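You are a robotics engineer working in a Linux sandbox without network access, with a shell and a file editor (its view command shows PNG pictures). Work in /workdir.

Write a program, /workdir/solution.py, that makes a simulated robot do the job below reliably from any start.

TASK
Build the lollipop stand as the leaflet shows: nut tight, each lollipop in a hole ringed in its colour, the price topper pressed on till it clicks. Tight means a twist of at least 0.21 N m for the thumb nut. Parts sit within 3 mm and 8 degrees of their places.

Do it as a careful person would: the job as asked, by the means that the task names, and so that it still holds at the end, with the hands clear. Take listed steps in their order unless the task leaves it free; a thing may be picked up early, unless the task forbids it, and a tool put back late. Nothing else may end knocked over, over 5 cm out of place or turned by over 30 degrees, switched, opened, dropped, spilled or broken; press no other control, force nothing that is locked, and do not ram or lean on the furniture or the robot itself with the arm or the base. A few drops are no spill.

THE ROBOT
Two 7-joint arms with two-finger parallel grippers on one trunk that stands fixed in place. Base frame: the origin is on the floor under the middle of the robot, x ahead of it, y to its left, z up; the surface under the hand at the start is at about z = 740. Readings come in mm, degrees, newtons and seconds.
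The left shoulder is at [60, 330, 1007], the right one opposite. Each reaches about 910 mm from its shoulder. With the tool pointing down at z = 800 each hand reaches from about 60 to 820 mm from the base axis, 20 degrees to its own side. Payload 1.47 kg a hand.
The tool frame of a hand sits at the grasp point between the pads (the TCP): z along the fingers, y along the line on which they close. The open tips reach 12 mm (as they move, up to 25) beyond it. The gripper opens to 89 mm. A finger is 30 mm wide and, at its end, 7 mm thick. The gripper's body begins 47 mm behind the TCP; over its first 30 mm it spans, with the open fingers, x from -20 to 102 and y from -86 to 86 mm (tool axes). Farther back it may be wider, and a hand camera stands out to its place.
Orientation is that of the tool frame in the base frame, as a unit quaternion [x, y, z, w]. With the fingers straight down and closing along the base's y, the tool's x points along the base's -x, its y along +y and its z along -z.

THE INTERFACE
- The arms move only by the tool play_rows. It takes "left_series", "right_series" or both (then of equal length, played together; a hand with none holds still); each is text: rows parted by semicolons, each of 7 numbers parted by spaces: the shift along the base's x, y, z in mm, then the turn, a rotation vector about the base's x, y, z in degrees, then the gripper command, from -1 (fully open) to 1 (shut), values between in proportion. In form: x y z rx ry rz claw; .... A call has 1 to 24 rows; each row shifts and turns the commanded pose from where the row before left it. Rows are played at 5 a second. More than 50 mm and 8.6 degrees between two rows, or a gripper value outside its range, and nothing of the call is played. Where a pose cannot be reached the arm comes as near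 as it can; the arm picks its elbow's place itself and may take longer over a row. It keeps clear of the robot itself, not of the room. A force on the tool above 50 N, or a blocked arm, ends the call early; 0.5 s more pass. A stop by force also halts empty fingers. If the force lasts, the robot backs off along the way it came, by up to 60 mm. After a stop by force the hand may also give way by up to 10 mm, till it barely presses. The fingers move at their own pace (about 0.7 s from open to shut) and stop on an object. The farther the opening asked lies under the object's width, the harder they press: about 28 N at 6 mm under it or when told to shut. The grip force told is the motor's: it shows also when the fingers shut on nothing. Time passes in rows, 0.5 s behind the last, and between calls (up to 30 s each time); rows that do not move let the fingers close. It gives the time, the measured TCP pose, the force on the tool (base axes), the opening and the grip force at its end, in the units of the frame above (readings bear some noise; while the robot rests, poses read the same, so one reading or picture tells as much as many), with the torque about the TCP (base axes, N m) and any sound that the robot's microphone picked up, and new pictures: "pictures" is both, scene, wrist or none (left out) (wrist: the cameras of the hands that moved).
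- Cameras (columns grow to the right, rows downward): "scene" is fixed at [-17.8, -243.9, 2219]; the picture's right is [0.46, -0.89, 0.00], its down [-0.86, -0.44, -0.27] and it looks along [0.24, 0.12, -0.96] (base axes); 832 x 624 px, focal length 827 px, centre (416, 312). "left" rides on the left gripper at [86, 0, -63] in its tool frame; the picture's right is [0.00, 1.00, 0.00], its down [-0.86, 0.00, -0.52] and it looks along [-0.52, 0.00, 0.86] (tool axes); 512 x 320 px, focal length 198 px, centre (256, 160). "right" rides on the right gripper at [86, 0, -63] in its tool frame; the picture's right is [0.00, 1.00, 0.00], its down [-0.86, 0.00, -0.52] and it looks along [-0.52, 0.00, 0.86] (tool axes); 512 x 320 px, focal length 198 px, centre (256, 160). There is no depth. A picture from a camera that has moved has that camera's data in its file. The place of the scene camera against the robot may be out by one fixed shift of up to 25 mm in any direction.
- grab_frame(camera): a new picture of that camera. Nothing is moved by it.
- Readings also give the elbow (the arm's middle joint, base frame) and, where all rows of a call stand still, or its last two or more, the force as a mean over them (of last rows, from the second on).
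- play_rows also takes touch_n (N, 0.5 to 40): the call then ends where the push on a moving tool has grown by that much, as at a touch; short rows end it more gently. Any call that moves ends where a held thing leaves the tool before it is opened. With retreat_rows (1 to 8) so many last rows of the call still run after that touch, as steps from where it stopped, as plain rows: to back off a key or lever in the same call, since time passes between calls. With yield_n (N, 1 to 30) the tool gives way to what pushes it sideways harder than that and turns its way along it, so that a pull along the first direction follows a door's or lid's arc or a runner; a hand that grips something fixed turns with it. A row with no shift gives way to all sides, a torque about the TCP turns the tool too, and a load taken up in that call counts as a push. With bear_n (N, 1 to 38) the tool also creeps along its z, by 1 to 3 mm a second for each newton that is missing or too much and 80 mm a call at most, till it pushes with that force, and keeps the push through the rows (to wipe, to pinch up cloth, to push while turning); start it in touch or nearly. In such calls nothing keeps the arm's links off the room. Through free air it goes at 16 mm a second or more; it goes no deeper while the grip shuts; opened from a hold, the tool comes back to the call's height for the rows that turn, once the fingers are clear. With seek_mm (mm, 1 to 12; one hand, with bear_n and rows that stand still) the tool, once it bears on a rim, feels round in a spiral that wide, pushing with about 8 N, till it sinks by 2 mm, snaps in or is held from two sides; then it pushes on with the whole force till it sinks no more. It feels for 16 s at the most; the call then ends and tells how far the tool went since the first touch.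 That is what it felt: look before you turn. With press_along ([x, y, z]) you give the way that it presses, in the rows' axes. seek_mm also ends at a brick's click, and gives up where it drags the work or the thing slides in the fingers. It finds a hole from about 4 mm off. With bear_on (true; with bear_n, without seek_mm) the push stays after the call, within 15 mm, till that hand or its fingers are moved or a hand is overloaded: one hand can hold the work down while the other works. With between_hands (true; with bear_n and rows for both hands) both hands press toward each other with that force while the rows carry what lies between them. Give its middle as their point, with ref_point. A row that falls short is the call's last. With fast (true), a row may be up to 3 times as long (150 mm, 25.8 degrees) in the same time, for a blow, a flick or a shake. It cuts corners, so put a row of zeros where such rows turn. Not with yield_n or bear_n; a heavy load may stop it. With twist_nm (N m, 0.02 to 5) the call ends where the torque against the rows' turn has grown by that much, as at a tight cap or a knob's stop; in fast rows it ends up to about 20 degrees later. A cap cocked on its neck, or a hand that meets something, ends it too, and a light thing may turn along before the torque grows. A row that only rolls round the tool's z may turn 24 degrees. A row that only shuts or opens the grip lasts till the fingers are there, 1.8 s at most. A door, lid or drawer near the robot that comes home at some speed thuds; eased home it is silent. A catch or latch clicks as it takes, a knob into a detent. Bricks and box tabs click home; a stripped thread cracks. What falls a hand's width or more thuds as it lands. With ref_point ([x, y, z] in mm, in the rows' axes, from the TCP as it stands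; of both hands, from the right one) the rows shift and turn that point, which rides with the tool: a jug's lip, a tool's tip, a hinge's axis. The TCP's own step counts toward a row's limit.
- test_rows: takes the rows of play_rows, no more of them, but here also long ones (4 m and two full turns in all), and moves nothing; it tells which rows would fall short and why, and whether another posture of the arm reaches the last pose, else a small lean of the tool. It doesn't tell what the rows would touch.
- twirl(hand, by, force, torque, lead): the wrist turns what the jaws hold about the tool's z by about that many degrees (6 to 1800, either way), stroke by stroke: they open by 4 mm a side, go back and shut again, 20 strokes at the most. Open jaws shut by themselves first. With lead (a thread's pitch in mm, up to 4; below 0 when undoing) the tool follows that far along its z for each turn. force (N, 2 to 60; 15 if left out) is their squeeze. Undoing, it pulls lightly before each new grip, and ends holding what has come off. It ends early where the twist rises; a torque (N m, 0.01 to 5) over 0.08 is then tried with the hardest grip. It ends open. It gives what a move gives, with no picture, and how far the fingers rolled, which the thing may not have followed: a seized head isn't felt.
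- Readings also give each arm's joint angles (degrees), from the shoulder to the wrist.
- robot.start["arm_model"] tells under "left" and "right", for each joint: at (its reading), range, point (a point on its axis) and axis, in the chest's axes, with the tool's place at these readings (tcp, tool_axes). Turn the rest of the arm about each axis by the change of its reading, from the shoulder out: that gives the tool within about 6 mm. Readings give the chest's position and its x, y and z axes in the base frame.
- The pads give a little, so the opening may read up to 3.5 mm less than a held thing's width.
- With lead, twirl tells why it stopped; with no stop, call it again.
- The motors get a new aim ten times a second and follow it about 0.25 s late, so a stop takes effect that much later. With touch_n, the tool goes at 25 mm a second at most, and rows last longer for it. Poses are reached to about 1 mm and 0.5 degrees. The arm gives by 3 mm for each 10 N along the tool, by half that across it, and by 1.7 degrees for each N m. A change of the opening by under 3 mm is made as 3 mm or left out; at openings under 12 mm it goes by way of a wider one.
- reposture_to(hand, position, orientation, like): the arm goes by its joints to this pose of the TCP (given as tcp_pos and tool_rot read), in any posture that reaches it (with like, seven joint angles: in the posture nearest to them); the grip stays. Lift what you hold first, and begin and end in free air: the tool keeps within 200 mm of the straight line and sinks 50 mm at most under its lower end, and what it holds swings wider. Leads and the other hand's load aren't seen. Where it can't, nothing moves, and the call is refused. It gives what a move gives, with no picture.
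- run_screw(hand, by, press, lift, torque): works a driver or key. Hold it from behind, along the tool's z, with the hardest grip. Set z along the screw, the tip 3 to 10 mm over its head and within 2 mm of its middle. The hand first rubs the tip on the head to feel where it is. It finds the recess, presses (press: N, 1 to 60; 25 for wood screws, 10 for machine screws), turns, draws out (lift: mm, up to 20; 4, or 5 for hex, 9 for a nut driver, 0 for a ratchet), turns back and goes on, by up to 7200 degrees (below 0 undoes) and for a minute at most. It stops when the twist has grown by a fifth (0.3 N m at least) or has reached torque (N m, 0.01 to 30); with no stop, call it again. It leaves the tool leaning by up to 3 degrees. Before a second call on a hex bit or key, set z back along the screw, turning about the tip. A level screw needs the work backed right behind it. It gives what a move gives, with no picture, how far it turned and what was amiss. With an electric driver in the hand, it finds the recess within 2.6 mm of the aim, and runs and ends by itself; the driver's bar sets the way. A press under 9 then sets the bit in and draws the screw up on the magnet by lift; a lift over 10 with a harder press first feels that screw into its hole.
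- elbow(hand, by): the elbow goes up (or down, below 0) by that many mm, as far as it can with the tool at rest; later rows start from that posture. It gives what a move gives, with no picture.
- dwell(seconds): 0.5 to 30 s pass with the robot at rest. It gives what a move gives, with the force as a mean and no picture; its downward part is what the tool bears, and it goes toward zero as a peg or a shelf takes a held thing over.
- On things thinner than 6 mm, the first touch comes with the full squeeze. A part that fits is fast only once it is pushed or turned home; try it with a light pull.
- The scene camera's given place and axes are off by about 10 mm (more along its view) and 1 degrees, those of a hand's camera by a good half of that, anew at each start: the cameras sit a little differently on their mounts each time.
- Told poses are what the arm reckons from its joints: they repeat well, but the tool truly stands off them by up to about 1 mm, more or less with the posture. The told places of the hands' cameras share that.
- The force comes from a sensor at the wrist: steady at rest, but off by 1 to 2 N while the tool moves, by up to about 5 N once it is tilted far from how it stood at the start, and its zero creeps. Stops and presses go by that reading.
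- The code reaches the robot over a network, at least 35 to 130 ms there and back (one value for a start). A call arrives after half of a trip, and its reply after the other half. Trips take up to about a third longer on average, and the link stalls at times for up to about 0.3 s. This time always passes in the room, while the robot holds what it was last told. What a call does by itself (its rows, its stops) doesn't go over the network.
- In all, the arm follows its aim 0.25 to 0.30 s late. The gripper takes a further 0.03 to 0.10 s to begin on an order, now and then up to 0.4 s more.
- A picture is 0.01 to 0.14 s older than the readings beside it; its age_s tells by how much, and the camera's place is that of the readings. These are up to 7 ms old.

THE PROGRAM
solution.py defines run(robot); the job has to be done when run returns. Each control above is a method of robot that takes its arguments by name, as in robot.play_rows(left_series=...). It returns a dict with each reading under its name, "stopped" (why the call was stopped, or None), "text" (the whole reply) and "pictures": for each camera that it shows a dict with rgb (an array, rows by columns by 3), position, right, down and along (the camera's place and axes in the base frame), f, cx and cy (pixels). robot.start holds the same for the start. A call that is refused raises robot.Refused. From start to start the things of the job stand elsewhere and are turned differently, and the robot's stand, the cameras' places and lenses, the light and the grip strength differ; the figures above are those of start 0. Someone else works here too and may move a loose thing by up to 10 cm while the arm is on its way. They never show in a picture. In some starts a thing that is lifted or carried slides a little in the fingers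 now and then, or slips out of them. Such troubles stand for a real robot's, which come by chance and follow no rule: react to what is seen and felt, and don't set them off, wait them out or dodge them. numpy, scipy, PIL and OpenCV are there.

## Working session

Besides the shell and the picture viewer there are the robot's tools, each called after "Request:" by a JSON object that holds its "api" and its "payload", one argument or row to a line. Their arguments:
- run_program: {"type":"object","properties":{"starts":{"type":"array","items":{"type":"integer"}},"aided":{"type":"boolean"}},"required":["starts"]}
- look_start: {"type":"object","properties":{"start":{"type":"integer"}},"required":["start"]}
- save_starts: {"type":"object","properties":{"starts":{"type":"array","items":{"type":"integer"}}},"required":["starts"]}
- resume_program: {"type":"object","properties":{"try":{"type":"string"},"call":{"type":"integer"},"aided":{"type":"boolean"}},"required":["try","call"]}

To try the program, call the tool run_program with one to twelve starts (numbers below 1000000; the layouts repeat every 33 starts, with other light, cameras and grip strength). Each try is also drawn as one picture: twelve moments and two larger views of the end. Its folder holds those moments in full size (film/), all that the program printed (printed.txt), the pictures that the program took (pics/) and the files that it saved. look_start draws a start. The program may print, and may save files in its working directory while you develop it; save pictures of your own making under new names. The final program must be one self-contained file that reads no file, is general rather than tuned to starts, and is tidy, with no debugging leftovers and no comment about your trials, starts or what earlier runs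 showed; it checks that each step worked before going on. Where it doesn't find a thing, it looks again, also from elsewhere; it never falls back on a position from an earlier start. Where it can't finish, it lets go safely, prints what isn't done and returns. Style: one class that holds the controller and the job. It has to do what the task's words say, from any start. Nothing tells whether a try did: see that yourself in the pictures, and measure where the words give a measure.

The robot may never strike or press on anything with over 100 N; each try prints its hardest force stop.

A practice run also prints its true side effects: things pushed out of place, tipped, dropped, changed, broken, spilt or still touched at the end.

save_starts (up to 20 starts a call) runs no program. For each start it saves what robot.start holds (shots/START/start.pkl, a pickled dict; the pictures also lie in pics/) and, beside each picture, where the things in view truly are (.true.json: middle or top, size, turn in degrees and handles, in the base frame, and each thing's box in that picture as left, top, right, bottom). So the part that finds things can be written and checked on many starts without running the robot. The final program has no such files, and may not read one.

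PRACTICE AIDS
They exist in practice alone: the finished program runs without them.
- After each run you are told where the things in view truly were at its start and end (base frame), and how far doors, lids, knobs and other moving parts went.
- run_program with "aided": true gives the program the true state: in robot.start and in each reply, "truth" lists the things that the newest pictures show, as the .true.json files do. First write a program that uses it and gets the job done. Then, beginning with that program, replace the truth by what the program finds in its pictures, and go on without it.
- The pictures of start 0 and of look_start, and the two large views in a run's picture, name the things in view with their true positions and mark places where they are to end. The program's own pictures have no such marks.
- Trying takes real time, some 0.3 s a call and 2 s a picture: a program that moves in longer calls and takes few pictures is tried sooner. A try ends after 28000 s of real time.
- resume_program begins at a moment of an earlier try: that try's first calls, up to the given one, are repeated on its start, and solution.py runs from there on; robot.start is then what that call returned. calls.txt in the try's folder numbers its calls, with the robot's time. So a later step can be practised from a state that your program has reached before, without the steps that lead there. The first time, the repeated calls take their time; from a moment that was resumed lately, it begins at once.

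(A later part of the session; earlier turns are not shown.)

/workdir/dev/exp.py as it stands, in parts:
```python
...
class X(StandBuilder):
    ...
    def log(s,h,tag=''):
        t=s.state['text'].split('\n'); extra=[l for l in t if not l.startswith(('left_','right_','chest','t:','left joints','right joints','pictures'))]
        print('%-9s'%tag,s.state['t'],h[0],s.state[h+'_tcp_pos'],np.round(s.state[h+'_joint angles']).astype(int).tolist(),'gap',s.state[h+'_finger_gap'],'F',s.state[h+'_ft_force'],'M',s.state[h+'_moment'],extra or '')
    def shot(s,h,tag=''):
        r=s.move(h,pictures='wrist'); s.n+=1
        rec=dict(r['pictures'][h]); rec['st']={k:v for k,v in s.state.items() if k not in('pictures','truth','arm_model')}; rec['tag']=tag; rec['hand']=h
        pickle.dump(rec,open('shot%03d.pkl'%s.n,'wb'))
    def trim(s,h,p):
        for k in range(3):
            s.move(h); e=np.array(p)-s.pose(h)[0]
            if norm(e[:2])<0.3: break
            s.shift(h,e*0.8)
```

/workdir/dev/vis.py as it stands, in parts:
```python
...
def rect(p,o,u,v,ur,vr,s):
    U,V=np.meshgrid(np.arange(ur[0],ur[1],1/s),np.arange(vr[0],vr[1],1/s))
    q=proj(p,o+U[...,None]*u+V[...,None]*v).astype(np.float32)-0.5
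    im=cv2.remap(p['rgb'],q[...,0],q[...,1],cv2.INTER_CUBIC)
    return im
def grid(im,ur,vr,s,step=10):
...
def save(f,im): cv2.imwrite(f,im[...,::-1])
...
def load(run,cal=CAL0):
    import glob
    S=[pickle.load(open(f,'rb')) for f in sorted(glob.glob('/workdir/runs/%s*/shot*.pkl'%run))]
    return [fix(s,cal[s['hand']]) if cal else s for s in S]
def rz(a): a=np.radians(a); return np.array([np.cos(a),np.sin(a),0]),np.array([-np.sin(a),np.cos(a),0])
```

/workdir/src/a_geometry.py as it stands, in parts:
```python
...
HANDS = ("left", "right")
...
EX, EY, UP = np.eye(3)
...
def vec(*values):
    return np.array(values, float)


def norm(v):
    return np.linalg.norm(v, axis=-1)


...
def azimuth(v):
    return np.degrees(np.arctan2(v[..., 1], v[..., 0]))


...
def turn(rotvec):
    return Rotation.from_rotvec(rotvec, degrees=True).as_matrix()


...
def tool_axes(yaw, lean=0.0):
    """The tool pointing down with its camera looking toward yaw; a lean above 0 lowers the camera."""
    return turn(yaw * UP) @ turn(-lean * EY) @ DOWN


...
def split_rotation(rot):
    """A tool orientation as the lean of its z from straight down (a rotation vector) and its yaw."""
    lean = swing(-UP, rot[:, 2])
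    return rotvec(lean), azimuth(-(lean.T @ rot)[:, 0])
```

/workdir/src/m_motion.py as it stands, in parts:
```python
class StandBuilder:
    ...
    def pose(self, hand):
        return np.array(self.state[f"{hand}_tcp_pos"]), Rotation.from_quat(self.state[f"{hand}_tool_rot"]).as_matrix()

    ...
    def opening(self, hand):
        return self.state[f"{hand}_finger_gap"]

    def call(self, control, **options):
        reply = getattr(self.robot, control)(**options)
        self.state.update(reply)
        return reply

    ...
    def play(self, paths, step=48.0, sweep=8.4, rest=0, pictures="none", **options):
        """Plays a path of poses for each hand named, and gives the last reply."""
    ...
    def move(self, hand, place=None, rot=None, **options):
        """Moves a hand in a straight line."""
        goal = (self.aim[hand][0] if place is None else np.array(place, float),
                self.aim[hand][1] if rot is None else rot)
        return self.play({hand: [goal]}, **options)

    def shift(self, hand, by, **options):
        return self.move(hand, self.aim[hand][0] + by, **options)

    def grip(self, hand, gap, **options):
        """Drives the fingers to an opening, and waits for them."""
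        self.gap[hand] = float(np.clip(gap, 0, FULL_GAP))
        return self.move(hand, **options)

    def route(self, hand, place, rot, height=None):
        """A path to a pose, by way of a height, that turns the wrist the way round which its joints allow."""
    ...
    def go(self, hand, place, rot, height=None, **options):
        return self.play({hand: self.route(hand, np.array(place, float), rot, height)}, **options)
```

View /workdir/tmp/a.png

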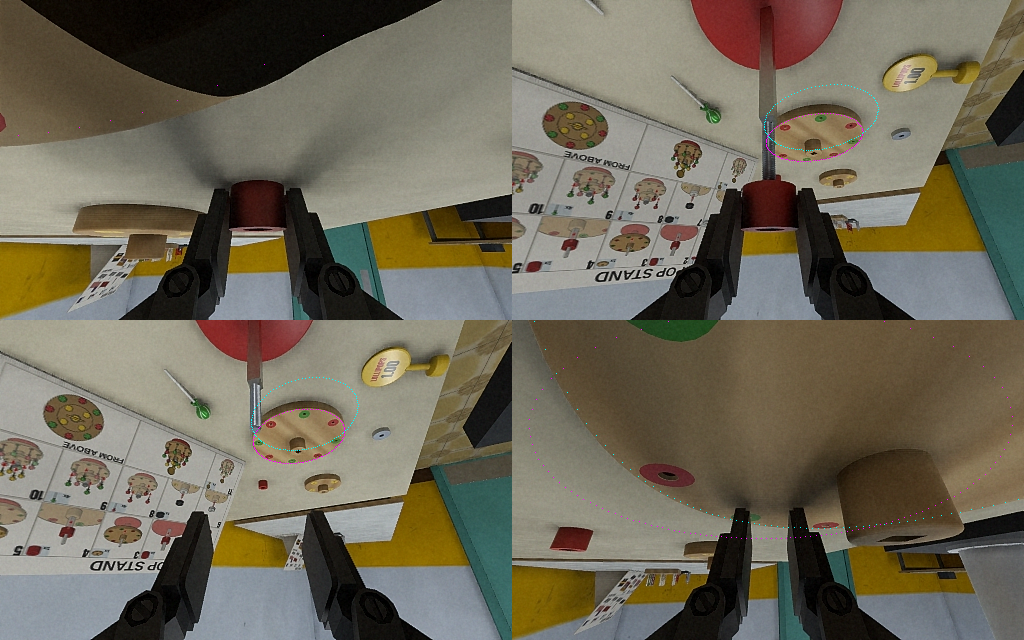

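```bash
cd /workdir
cat > solution.py <<'E'
exec(open('/workdir/dev/exp.py').read())
def run(robot):
    b=X(robot); h='left'
    b.go('right',[400,-450,1000],tool_axes(150))
    def truth(name,near):
        r=b.move(h,pictures='wrist')
        c=[t for t in r['truth'] if t['name']==name]
        if not c: return vec(*near),0
        t=min(c,key=lambda t:norm(np.array(t['centre'][:2])-near)); return np.array(t['centre'][:2]),t['yaw']
    def grasp_pose(c,z0,yaw,lean,x0=1):
        R=tool_axes(yaw,lean); a=np.radians(lean)
        tip=vec(c[0],c[1],z0+2+(15-x0)*np.sin(a))
        return tip-R@vec(x0,0,24),R
    def part(c,z0,yaw,lean,yaw2,seat,name,gap=20,dyaw=0):
        b.gap[h]=50; c=vec(*c)
        for k in range(3):
            p,R=grasp_pose(c,z0,yaw,lean)
            b.go(h,p+vec(0,0,60),R,1000 if k==0 else None); c1,_=truth(name,c); print(c1)
            if norm(c1-c)>2: c=c1; continue
            b.move(h,p+vec(0,0,30)); c1,_=truth(name,c); print(c1)
            if norm(c1-c)>2: c=c1; continue
            b.move(h,p,touch_n=5); b.trim(h,p); c1,_=truth(name,c); print(c1)
            if norm(c1-c)>2: c=c1; b.shift(h,60*UP); continue
            break
        b.grip(h,gap); b.log(h,'grip'); b.shot(h,name)
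        off=R.T@(vec(c[0],c[1],740)-b.pose(h)[0]); off[1]=0
        b.shift(h,vec(0,0,60)); b.call('dwell',seconds=0.5); b.log(h,'lifted')
        P=np.r_[truth('stand foot',vec(470,-52))[0],0]
        R=tool_axes(yaw2+dyaw,lean); p=P+vec(0,0,920)-R@off
        b.go(h,p,R,1020); b.trim(h,p); b.log(h,'over'); b.shot(h,name)
        bot=lambda:(b.pose(h)[0]+R@off).round(1)
        for k in range(3):
            r=b.shift(h,vec(0,0,seat-2-bot()[2]),touch_n=4); b.log(h,'lower'); print('bottom at',bot())
            if bot()[2]<seat+3: break
            b.shot(h,name)
            b.move(h,rest=3,bear_n=5,seek_mm=3,press_along=[0,0,-1]); b.log(h,'seek'); print('bottom at',bot())
            if name=='thumb nut': return
        b.shot(h,name); b.grip(h,50)
        b.shift(h,vec(0,0,1000-b.aim[h][0][2])); b.shot(h,name)
    part((437,363),740,60,35,60,756,'spacer')
    part((511.5,197.4),758,-73+180,30,165-90,778,'large tier')
    part((688,376),740,100,22,90,820,'spacer')
    part((522,471),760,68+90,0,165,842,'small tier')
    part((356,278),740,160,0,160,880,'collar')
    b.go(h,[400,450,1000],tool_axes(150),1000)
    h='right'
    part((294,-354.3),740,150,0,200,889,'thumb nut')
    print('call',b.state['t'])
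E
```

```text
(no output)
```

Request:
{"api": "run_program", "payload": {
  "starts": [0],
  "aided": true
}}

```text
start 0: the program ran to its end; ended at 251 s after 172 calls; force stops 0; side effects: lolly nut is still touched; picture: runs/010_start0/film.png
truly, at the start (base frame, mm): stand foot middle [470.0, -52.0, 828.0], turned 165.0 degrees; large tier middle [512.0, 197.0, 761.0], turned -73.0 degrees; small tier middle [522.0, 471.0, 759.0], turned 68.0 degrees; spacer middle [688.0, 376.0, 751.0], turned 69.0 degrees; spacer middle [437.0, 363.0, 751.0], turned -77.0 degrees; collar middle [356.0, 278.0, 744.0], turned 1.0 degrees; red lollipop middle [489.0, -458.0, 748.0], turned -156.0 degrees; red lollipop middle [361.0, -241.0, 748.0], turned 159.0 degrees; red lollipop middle [599.0, -170.0, 748.0], turned -14.0 degrees; red lollipop middle [735.0, -308.0, 748.0], turned -131.0 degrees; green lollipop middle [461.0, -234.0, 748.0], turned -168.0 degrees; green lollipop middle [537.0, -255.0, 748.0], turned -101.0 degrees; green lollipop middle [317.0, -412.0, 751.0], turned 23.0 degrees; green lollipop middle [623.0, 4.0, 748.0], turned 178.0 degrees; yellow lollipop middle [325.0, -32.0, 748.0], turned -126.0 degrees; yellow lollipop middle [583.0, -423.0, 748.0], turned -104.0 degrees
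truly, at the end (base frame, mm): stand foot middle [470.0, -52.0, 828.0], turned 165.0 degrees; large tier middle [469.0, -52.0, 799.0], turned -105.0 degrees; small tier middle [469.0, -51.0, 861.0], turned 75.0 degrees; collar middle [470.0, -52.0, 884.0], turned 0.0 degrees; red lollipop middle [489.0, -458.0, 748.0], turned -156.0 degrees; red lollipop middle [361.0, -241.0, 748.0], turned 159.0 degrees; red lollipop middle [599.0, -170.0, 748.0], turned -14.0 degrees; red lollipop middle [735.0, -308.0, 748.0], turned -131.0 degrees; green lollipop middle [461.0, -234.0, 748.0], turned -168.0 degrees; green lollipop middle [537.0, -255.0, 748.0], turned -101.0 degrees; green lollipop middle [319.0, -412.0, 748.0], turned 20.0 degrees; green lollipop middle [623.0, 4.0, 748.0], turned 178.0 degrees; yellow lollipop middle [325.0, -32.0, 748.0], turned -126.0 degrees; yellow lollipop middle [583.0, -423.0, 748.0], turned -104.0 degrees; yellow lollipop middle [424.0, -434.0, 748.0], turned -110.0 degrees; yellow lollipop middle [433.0, -281.0, 748.0], turned -92.0 degrees
the tool changed by as much as was asked; the commanded pose now lies on the row's line, as far along as the tool got"]
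bottom at [469.9 -52.5 819.5]
[522. 471.]
[522. 471.]
[522. 471.]
grip      157.0 l [520.9, 471.4, 786.3] [-9, 19, -8, 126, 5, 36, -43] gap 32.1 F [0.3, -0.2, 0.0] M [-0.07, 0.04, -0.01] 
lifted    160.0 l [520.5, 471.2, 845.9] [-8, 12, -9, 124, 3, 44, -41] gap 32.1 F [0.2, 0.3, -1.3] M [-0.04, 0.04, -0.01] 
over      167.5 l [469.1, -51.6, 966.4] [24, 18, 22, 95, -7, 68, 33] gap 32.1 F [-0.1, 0.0, -1.1] M [-0.01, 0.0, -0.01] 
lower     172.5 l [468.6, -51.2, 887.3] [25, 22, 21, 103, -9, 56, 34] gap 32.1 F [0.3, -0.8, -1.2] M [-0.02, 0.02, -0.02] ["stopped in row 2 (left hand): the force on the tool changed by as much as was asked; the commanded pose now lies on the row's line, as far along as the tool got"]
bottom at [469.8 -51.5 841. ]
[356. 278.]
[356. 278.]
[356. 278.]
grip      190.6 l [354.9, 277.7, 766.2] [9, -5, 1, 164, 0, 21, -10] gap 31.5 F [0.2, -0.2, 0.3] M [0.01, 0.04, -0.01] 
lifted    193.5 l [354.4, 278.0, 825.9] [9, -19, 1, 162, 0, 36, -10] gap 31.5 F [0.1, 0.0, -0.4] M [0.0, 0.02, -0.01] 
over      198.8 l [469.1, -51.6, 947.0] [24, 19, 23, 97, -8, 65, 29] gap 31.5 F [0.2, -0.1, 0.0] M [0.01, 0.04, -0.01] 
lower     201.9 l [469.3, -51.9, 905.6] [24, 22, 22, 101, -9, 59, 29] gap 31.5 F [0.0, 0.1, 2.1] M [-0.02, 0.06, 0.0] 
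bottom at [470.2 -52.2 879.4]
[ 294.  -354.3]
[ 294.  -354.3]
[ 294.  -354.3]
grip      223.1 r [292.7, -354.5, 766.2] [-23, -19, 24, 176, 20, 23, 11] gap 29.1 F [0.0, -0.5, 0.1] M [0.06, 0.0, -0.01] 
lifted    226.0 r [292.2, -353.8, 825.9] [-22, -37, 21, 173, 18, 44, 12] gap 29.1 F [0.0, -0.3, -0.1] M [0.04, 0.0, -0.01] 
over      234.6 r [468.9, -52.1, 946.0] [-10, 8, 46, 114, -7, 61, 20] gap 29.1 F [-0.1, -0.3, 0.2] M [0.05, -0.01, -0.01] 
lower     237.4 r [468.6, -51.3, 922.0] [-9, 10, 46, 116, -9, 57, 21] gap 29.1 F [0.3, 0.0, 0.1] M [0.01, 0.02, -0.01] ["stopped in row 1 (right hand): the force on the tool changed by as much as was asked; the commanded pose now lies on the row's line, as far along as the tool got"]
bottom at [469.6 -50.9 895.8]
seek      251.4 r [468.6, -52.1, 921.9] [-9, 10, 45, 116, -8, 57, 17] gap 29.1 F [0.4, 1.6, -0.1] M [0.02, -0.05, -0.01] ['the right tool went since the first touch: [-0.1, -0.6, 0.1]', 'stopped in row 4 (right hand): it sank and bears again, or is held from two sides; the commanded pose is now the measured one']
bottom at [469.6 -51.7 895.7]
call 251.4
```

```bash
cd /workdir; cut -c1-260 runs/010*/printed.txt | sed 's/the force on the tool changed by as much as was asked.*/TOUCH/' | head -40
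```

```text
[437. 363.]
[437. 363.]
[437. 363.]
grip      19.1 l [431.3, 351.7, 770.8] [5, 6, 2, 152, -79, 33, -40] gap 29.1 F [-0.5, -0.1, 0.2] M [0.06, -0.05, -0.04] 
lifted    22.2 l [430.7, 351.7, 830.6] [6, -7, 3, 155, -64, 36, -57] gap 29.1 F [-0.5, -0.1, 0.0] M [0.05, -0.05, -0.04] 
over      31.6 l [463.8, -63.6, 950.9] [38, 34, 27, 80, -43, 93, -49] gap 29.1 F [-0.4, -0.1, -0.1] M [0.06, -0.04, -0.03] 
lower     36.0 l [464.4, -62.1, 888.2] [37, 37, 26, 85, -45, 86, -45] gap 29.1 F [-0.6, 0.1, 0.1] M [0.05, -0.03, -0.03] ["stopped in row 2 (left hand): TOUCH
bottom at [470.7 -51.2 857.4]
seek      49.4 l [463.5, -62.8, 829.9] [38, 42, 25, 87, -47, 81, -41] gap 29.1 F [-2.5, 3.1, 1.3] M [0.1, -0.06, -0.02] 
bottom at [469.8 -51.9 799.1]
lower     50.8 l [463.5, -62.7, 822.3] [38, 42, 24, 87, -47, 80, -41] gap 29.1 F [-0.9, 0.8, -0.3] M [0.03, -0.06, -0.05] ["stopped in row 1 (left hand): TOUCH
bottom at [469.8 -51.8 791.5]
seek      65.0 l [462.1, -61.4, 786.8] [38, 45, 23, 89, -49, 76, -38] gap 29.1 F [-0.3, -0.5, -0.1] M [0.08, -0.07, -0.05] ['the left tool went since the first touch: [-1.7, 1.0, 0.2]', 'stopped in row 4 (left hand): it sank and bears again, or is held from tw
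bottom at [468.4 -50.5 756. ]
lower     66.1 l [462.1, -61.4, 786.8] [38, 45, 23, 89, -49, 76, -38] gap 29.1 F [-0.4, 0.1, 0.3] M [0.04, -0.05, -0.05] ["stopped in row 1 (left hand): TOUCH
bottom at [468.4 -50.5 756. ]
[512. 197.]
[512. 197.]
[512. 197.]
grip      84.8 l [513.9, 186.7, 787.9] [16, 32, 12, 105, -29, 69, -28] gap 32.1 F [0.0, -0.4, -0.2] M [0.19, -0.28, -0.05] 
lifted    87.9 l [514.1, 186.7, 847.7] [16, 26, 13, 104, -27, 76, -32] gap 32.1 F [-0.1, -0.4, -3.5] M [0.05, -0.02, -0.03] 
over      92.7 l [467.1, -62.4, 967.3] [40, 37, 23, 68, -35, 99, -43] gap 32.1 F [-0.3, -0.3, -3.5] M [0.04, -0.02, -0.02] 
lower     100.2 l [466.8, -61.7, 825.7] [37, 44, 24, 80, -38, 83, -34] gap 32.1 F [0.0, -0.7, -2.7] M [0.03, -0.02, -0.02] ["stopped in row 3 (left hand): TOUCH
bottom at [469.6 -51.2 777.8]
[688. 376.]
[688. 376.]
[688. 376.]
grip      118.8 l [689.0, 368.6, 769.3] [-3, 49, 8, 78, -31, 62, -60] gap 30.0 F [-0.9, 0.2, 0.8] M [-0.09, -0.05, -0.12] 
lifted    121.8 l [688.7, 368.6, 829.2] [-3, 44, 9, 77, -30, 68, -62] gap 30.0 F [0.0, 0.1, -0.2] M [0.02, 0.0, -0.01] 
over      131.8 l [469.7, -59.9, 949.4] [36, 37, 22, 70, -26, 95, -32] gap 30.0 F [0.0, -0.1, 0.0] M [0.03, 0.0, -0.02] 
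lower     137.6 l [469.9, -59.9, 848.9] [35, 41, 21, 79, -27, 82, -28] gap 30.0 F [0.0, -0.3, 0.4] M [0.05, -0.02, -0.02] ["stopped in row 3 (left hand): TOUCH
bottom at [469.9 -52.5 819.5]
[522. 471.]
[522. 471.]
[522. 471.]
grip      157.0 l [520.9, 471.4, 786.3] [-9, 19, -8, 126, 5, 36, -43] gap 32.1 F [0.3, -0.2, 0.0] M [-0.07, 0.04, -0.01] 
lifted    160.0 l [520.5, 471.2, 845.9] [-8, 12, -9, 124, 3, 44, -41] gap 32.1 F [0.2, 0.3, -1.3] M [-0.04, 0.04, -0.01] 
over      167.5 l [469.1, -51.6, 966.4] [24, 18, 22, 95, -7, 68, 33] gap 32.1 F [-0.1, 0.0, -1.1] M [-0.01, 0.0, -0.01] 
lower     172.5 l [468.6, -51.2, 887.3] [25, 22, 21, 103, -9, 56, 34] gap 32.1 F [0.3, -0.8, -1.2] M [-0.02, 0.02, -0.02] ["stopped in row 2 (left hand): TOUCH
bottom at [469.8 -51.5 841. ]
```

```bash
cd /workdir
cat > solution.py <<'E'
exec(open('/workdir/dev/exp.py').read())
def run(robot):
    print(robot.start.keys())
    b=X(robot); h='right'; b.gap[h]=20
    b.shot(h,'nut')
    for k in range(4):
        r=b.call('twirl',hand=h,by=1080,force=20,torque=0.3,lead=1.25); b.log(h,'twirl'); print(r['text'].split('\n')[-3:], split_rotation(b.pose(h)[1]))
        b.aim[h]=b.pose(h); b.gap[h]=b.opening(h); b.shot(h,'nut')
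        if r['stopped']: break
E
```

```text
(no output)
```

Request:
{"api": "resume_program", "payload": {
  "try": "runs/010_start0",
  "call": 172,
  "aided": true
}}

```text
start 0: the program ran to its end; ended at 413 s after 7 calls; force stops 0; side effects: none; picture: runs/011_start0/film.png
truly, at the start (base frame, mm): stand foot middle [470.0, -52.0, 828.0], turned 165.0 degrees; large tier middle [512.0, 197.0, 761.0], turned -73.0 degrees; small tier middle [522.0, 471.0, 759.0], turned 68.0 degrees; spacer middle [688.0, 376.0, 751.0], turned 69.0 degrees; spacer middle [437.0, 363.0, 751.0], turned -77.0 degrees; collar middle [356.0, 278.0, 744.0], turned 1.0 degrees; red lollipop middle [489.0, -458.0, 748.0], turned -156.0 degrees; red lollipop middle [361.0, -241.0, 748.0], turned 159.0 degrees; red lollipop middle [599.0, -170.0, 748.0], turned -14.0 degrees; red lollipop middle [735.0, -308.0, 748.0], turned -131.0 degrees; green lollipop middle [461.0, -234.0, 748.0], turned -168.0 degrees; green lollipop middle [537.0, -255.0, 748.0], turned -101.0 degrees; green lollipop middle [317.0, -412.0, 751.0], turned 23.0 degrees; green lollipop middle [623.0, 4.0, 748.0], turned 178.0 degrees; yellow lollipop middle [325.0, -32.0, 748.0], turned -126.0 degrees; yellow lollipop middle [583.0, -423.0, 748.0], turned -104.0 degrees
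truly, at the end (base frame, mm): stand foot middle [469.0, -52.0, 828.0], turned 165.0 degrees; large tier middle [469.0, -51.0, 799.0], turned -105.0 degrees; small tier middle [469.0, -51.0, 861.0], turned 75.0 degrees; spacer middle [469.0, -51.0, 831.0], turned 53.0 degrees; spacer middle [469.0, -51.0, 767.0], turned -76.0 degrees; collar middle [470.0, -52.0, 884.0], turned 0.0 degrees; red lollipop middle [489.0, -458.0, 748.0], turned -156.0 degrees; red lollipop middle [361.0, -241.0, 748.0], turned 159.0 degrees; red lollipop middle [599.0, -170.0, 748.0], turned -14.0 degrees; red lollipop middle [735.0, -308.0, 748.0], turned -131.0 degrees; green lollipop middle [461.0, -234.0, 748.0], turned -168.0 degrees; green lollipop middle [537.0, -255.0, 748.0], turned -101.0 degrees; green lollipop middle [319.0, -412.0, 748.0], turned 20.0 degrees; green lollipop middle [623.0, 4.0, 748.0], turned 178.0 degrees; yellow lollipop middle [325.0, -32.0, 748.0], turned -126.0 degrees; yellow lollipop middle [583.0, -423.0, 748.0], turned -104.0 degrees
dict_keys(['stopped', 'text', 't', 'left_tcp_pos', 'left_tool_rot', 'left_ft_force', 'left_mean force', 'left_moment', 'left_finger_gap', 'left_gripper_force', 'left_joint angles', 'left_elbow', 'right_tcp_pos', 'right_tool_rot', 'right_ft_force', 'right_mean force', 'right_moment', 'right_finger_gap', 'right_gripper_force', 'right_joint angles', 'right_elbow', "right joints allow a turn about the tool's z of", 'the right tool went since the first touch', 'chest position', 'chest axes', 'stopped in row 4 (right hand)', 'truth', 'pictures', 'arm_model'])
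twirl     316.1 r [468.5, -51.0, 917.9] [21, 7, 14, 117, -2, 55, 153] gap 44.1 F [-0.3, -0.2, 0.0] M [0.02, -0.04, -0.01] ['fingers rolled: 1040.0', 'strokes: 7']
['chest axes: [[1.0, 0.0, 0.0], [0.0, 1.0, 0.0], [0.0, 0.0, 1.0]]', 'fingers rolled: 1040.0', 'strokes: 7'] (array([ 0.58, -0.72,  0.  ]), np.float64(62.77224952598094))
twirl     377.3 r [469.3, -51.3, 914.8] [26, 8, 10, 116, -3, 56, 154] gap 44.1 F [-0.3, -0.4, 0.1] M [0.06, -0.06, -0.01] ['fingers rolled: 900.0', 'strokes: 6']
['chest axes: [[1.0, 0.0, 0.0], [0.0, 1.0, 0.0], [0.0, 0.0, 1.0]]', 'fingers rolled: 900.0', 'strokes: 6'] (array([-0.78, -0.48,  0.  ]), np.float64(62.4189818255531))
twirl     412.4 r [468.6, -51.2, 913.4] [16, 8, 19, 117, -4, 55, -5] gap 44.1 F [-0.8, -0.4, -0.1] M [0.06, -0.12, -0.02] ['fingers rolled: 256.0', 'strokes: 4', 'stopped: the twist at the wrist rose to the torque asked for']
['fingers rolled: 256.0', 'strokes: 4', 'stopped: the twist at the wrist rose to the torque asked for'] (array([-0.14, -0.91,  0.  ]), np.float64(-137.69470958874047))
```

```bash
cd /workdir
cat > solution.py <<'E'
exec(open('/workdir/dev/exp.py').read())
def run(robot):
    b=X(robot); V=[]
    for x,roll,ys in ((420,115,(150,380,600)),(520,245,(600,380,150))):
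        for y in ys:
            paths={}
            for h in HANDS:
                p=vec(x,y if h=='left' else y-600,1060)
                paths[h]=b.route(h,p,tool_axes(azimuth(p-b.arms[h].points[0])+roll,-15),1060)
            r=b.play(paths,rest=1,pictures='wrist')
            for h in HANDS:
                rec=dict(r['pictures'][h]); rec['st']={k:v for k,v in b.state.items() if k not in('pictures','truth','arm_model')}; rec['hand']=h; V.append(rec)
    print(b.state['left_joint angles'],b.state['right_joint angles'])
    pickle.dump(V,open('views.pkl','wb'))
E
```

```text
(no output)
```

Request:
{"api": "run_program", "payload": {
  "starts": [3,8]
}}

```text
start 3: the program ran to its end; ended at 20 s after 7 calls; force stops 0; side effects: none; picture: runs/012_start3/film.png
truly, at the start (base frame, mm): stand foot middle [597.0, -23.0, 828.0], turned 89.0 degrees; large tier middle [618.0, 186.0, 761.0], turned -83.0 degrees; small tier middle [431.0, 391.0, 759.0], turned 176.0 degrees; spacer middle [879.0, 308.0, 751.0], turned -37.0 degrees; spacer middle [666.0, 442.0, 751.0], turned -44.0 degrees; collar middle [397.0, -40.0, 744.0], turned 13.0 degrees; red lollipop middle [492.0, -227.0, 748.0], turned 12.0 degrees; red lollipop middle [776.0, -330.0, 748.0], turned 148.0 degrees; red lollipop middle [636.0, -481.0, 748.0], turned 34.0 degrees; red lollipop middle [409.0, -339.0, 768.0], turned -156.0 degrees; green lollipop middle [720.0, -273.0, 748.0], turned -69.0 degrees; green lollipop middle [481.0, -309.0, 748.0], turned -95.0 degrees; green lollipop middle [366.0, -489.0, 748.0], turned 168.0 degrees; green lollipop middle [553.0, -157.0, 748.0], turned 88.0 degrees; yellow lollipop middle [471.0, -507.0, 748.0], turned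 -121.0 degrees; yellow lollipop middle [724.0, -232.0, 748.0], turned -100.0 degrees
truly, at the end (base frame, mm): stand foot middle [597.0, -23.0, 828.0], turned 89.0 degrees; large tier middle [618.0, 186.0, 761.0], turned -83.0 degrees; small tier middle [431.0, 391.0, 759.0], turned 176.0 degrees; spacer middle [879.0, 308.0, 751.0], turned -37.0 degrees; spacer middle [666.0, 442.0, 751.0], turned -44.0 degrees; collar middle [397.0, -40.0, 744.0], turned 13.0 degrees; red lollipop middle [492.0, -227.0, 748.0], turned 12.0 degrees; red lollipop middle [776.0, -330.0, 748.0], turned 148.0 degrees; red lollipop middle [636.0, -481.0, 748.0], turned 34.0 degrees; red lollipop middle [409.0, -339.0, 768.0], turned -156.0 degrees; green lollipop middle [720.0, -273.0, 748.0], turned -69.0 degrees; green lollipop middle [481.0, -309.0, 748.0], turned -95.0 degrees; green lollipop middle [366.0, -489.0, 748.0], turned 168.0 degrees; green lollipop middle [553.0, -157.0, 748.0], turned 88.0 degrees; yellow lollipop middle [471.0, -507.0, 748.0], turned -121.0 degrees; yellow lollipop middle [724.0, -232.0, 748.0], turned -100.0 degrees
[14.8, -1.8, 12.7, 105.8, -14.4, 71.7, 75.4] [9.1, -6.6, -28.7, 110.0, 11.5, 70.8, -73.4]

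start 8: the program ran to its end; ended at 21 s after 7 calls; force stops 0; side effects: none; picture: runs/012_start8/film.png
truly, at the start (base frame, mm): stand foot middle [421.0, 141.0, 828.0], turned 26.0 degrees; large tier middle [423.0, 432.0, 761.0], turned -155.0 degrees; small tier middle [451.0, 690.0, 759.0], turned 34.0 degrees; spacer middle [731.0, 603.0, 751.0], turned 77.0 degrees; spacer middle [662.0, 510.0, 751.0], turned 85.0 degrees; collar middle [583.0, 134.0, 744.0], turned -59.0 degrees; red lollipop middle [448.0, -98.0, 748.0], turned -97.0 degrees; red lollipop middle [652.0, -149.0, 748.0], turned -165.0 degrees; red lollipop middle [648.0, -74.0, 748.0], turned 99.0 degrees; red lollipop middle [586.0, -288.0, 748.0], turned 144.0 degrees; green lollipop middle [440.0, -304.0, 748.0], turned 106.0 degrees; green lollipop middle [358.0, -296.0, 748.0], turned -133.0 degrees; green lollipop middle [603.0, 59.0, 748.0], turned -81.0 degrees; green lollipop middle [632.0, -205.0, 762.0], turned 86.0 degrees; yellow lollipop middle [261.0, -107.0, 748.0], turned -161.0 degrees; yellow lollipop middle [599.0, -13.0, 748.0], turned 173.0 degrees
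truly, at the end (base frame, mm): stand foot middle [421.0, 141.0, 828.0], turned 26.0 degrees; large tier middle [423.0, 432.0, 761.0], turned -155.0 degrees; small tier middle [451.0, 690.0, 759.0], turned 34.0 degrees; spacer middle [731.0, 603.0, 751.0], turned 77.0 degrees; spacer middle [662.0, 510.0, 751.0], turned 85.0 degrees; collar middle [583.0, 134.0, 744.0], turned -59.0 degrees; red lollipop middle [448.0, -98.0, 748.0], turned -97.0 degrees; red lollipop middle [652.0, -149.0, 748.0], turned -165.0 degrees; red lollipop middle [648.0, -74.0, 748.0], turned 99.0 degrees; red lollipop middle [586.0, -288.0, 748.0], turned 144.0 degrees; green lollipop middle [440.0, -304.0, 748.0], turned 106.0 degrees; green lollipop middle [358.0, -296.0, 748.0], turned -133.0 degrees; green lollipop middle [603.0, 59.0, 748.0], turned -81.0 degrees; green lollipop middle [632.0, -205.0, 762.0], turned 86.0 degrees; yellow lollipop middle [261.0, -107.0, 748.0], turned -161.0 degrees; yellow lollipop middle [599.0, -13.0, 748.0], turned 173.0 degrees
[23.5, -1.7, 4.2, 105.7, -14.7, 71.9, 75.3] [-32.9, -5.6, 11.4, 109.9, 16.0, 71.6, -76.4]
```

```bash
cd /workdir; python3 - <<'E'
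import sys; sys.path.insert(0,'dev')
from vis import *
V=pickle.load(open('runs/012_start3/views.pkl','rb'))
save('tmp/a.png',np.vstack([np.hstack([v['rgb'] for v in V[k:k+4]]) for k in (0,4,8)]))
S=load('008')
g=lambda im:(255*(im/255.)**0.75).astype(np.uint8)
def top(p,c,yaw,ur,vr,s): u,v=rz(yaw); return grid(g(rect(p,np.array(c,float),u,v,ur,vr,s)),ur,vr,s,10)
a=[top(S[k],(500,-340,770),0,(-180,180),(-80,80),2.7) for k in (10,11)]
b=[top(S[k],(545,-172,z),0,(-45,45),(-45,45),3.6) for z in (752,756,760) for k in (12,13)]
save('tmp/b.png',np.vstack([np.hstack(a),np.hstack(b)]))
E
```

```text
(no output)
```

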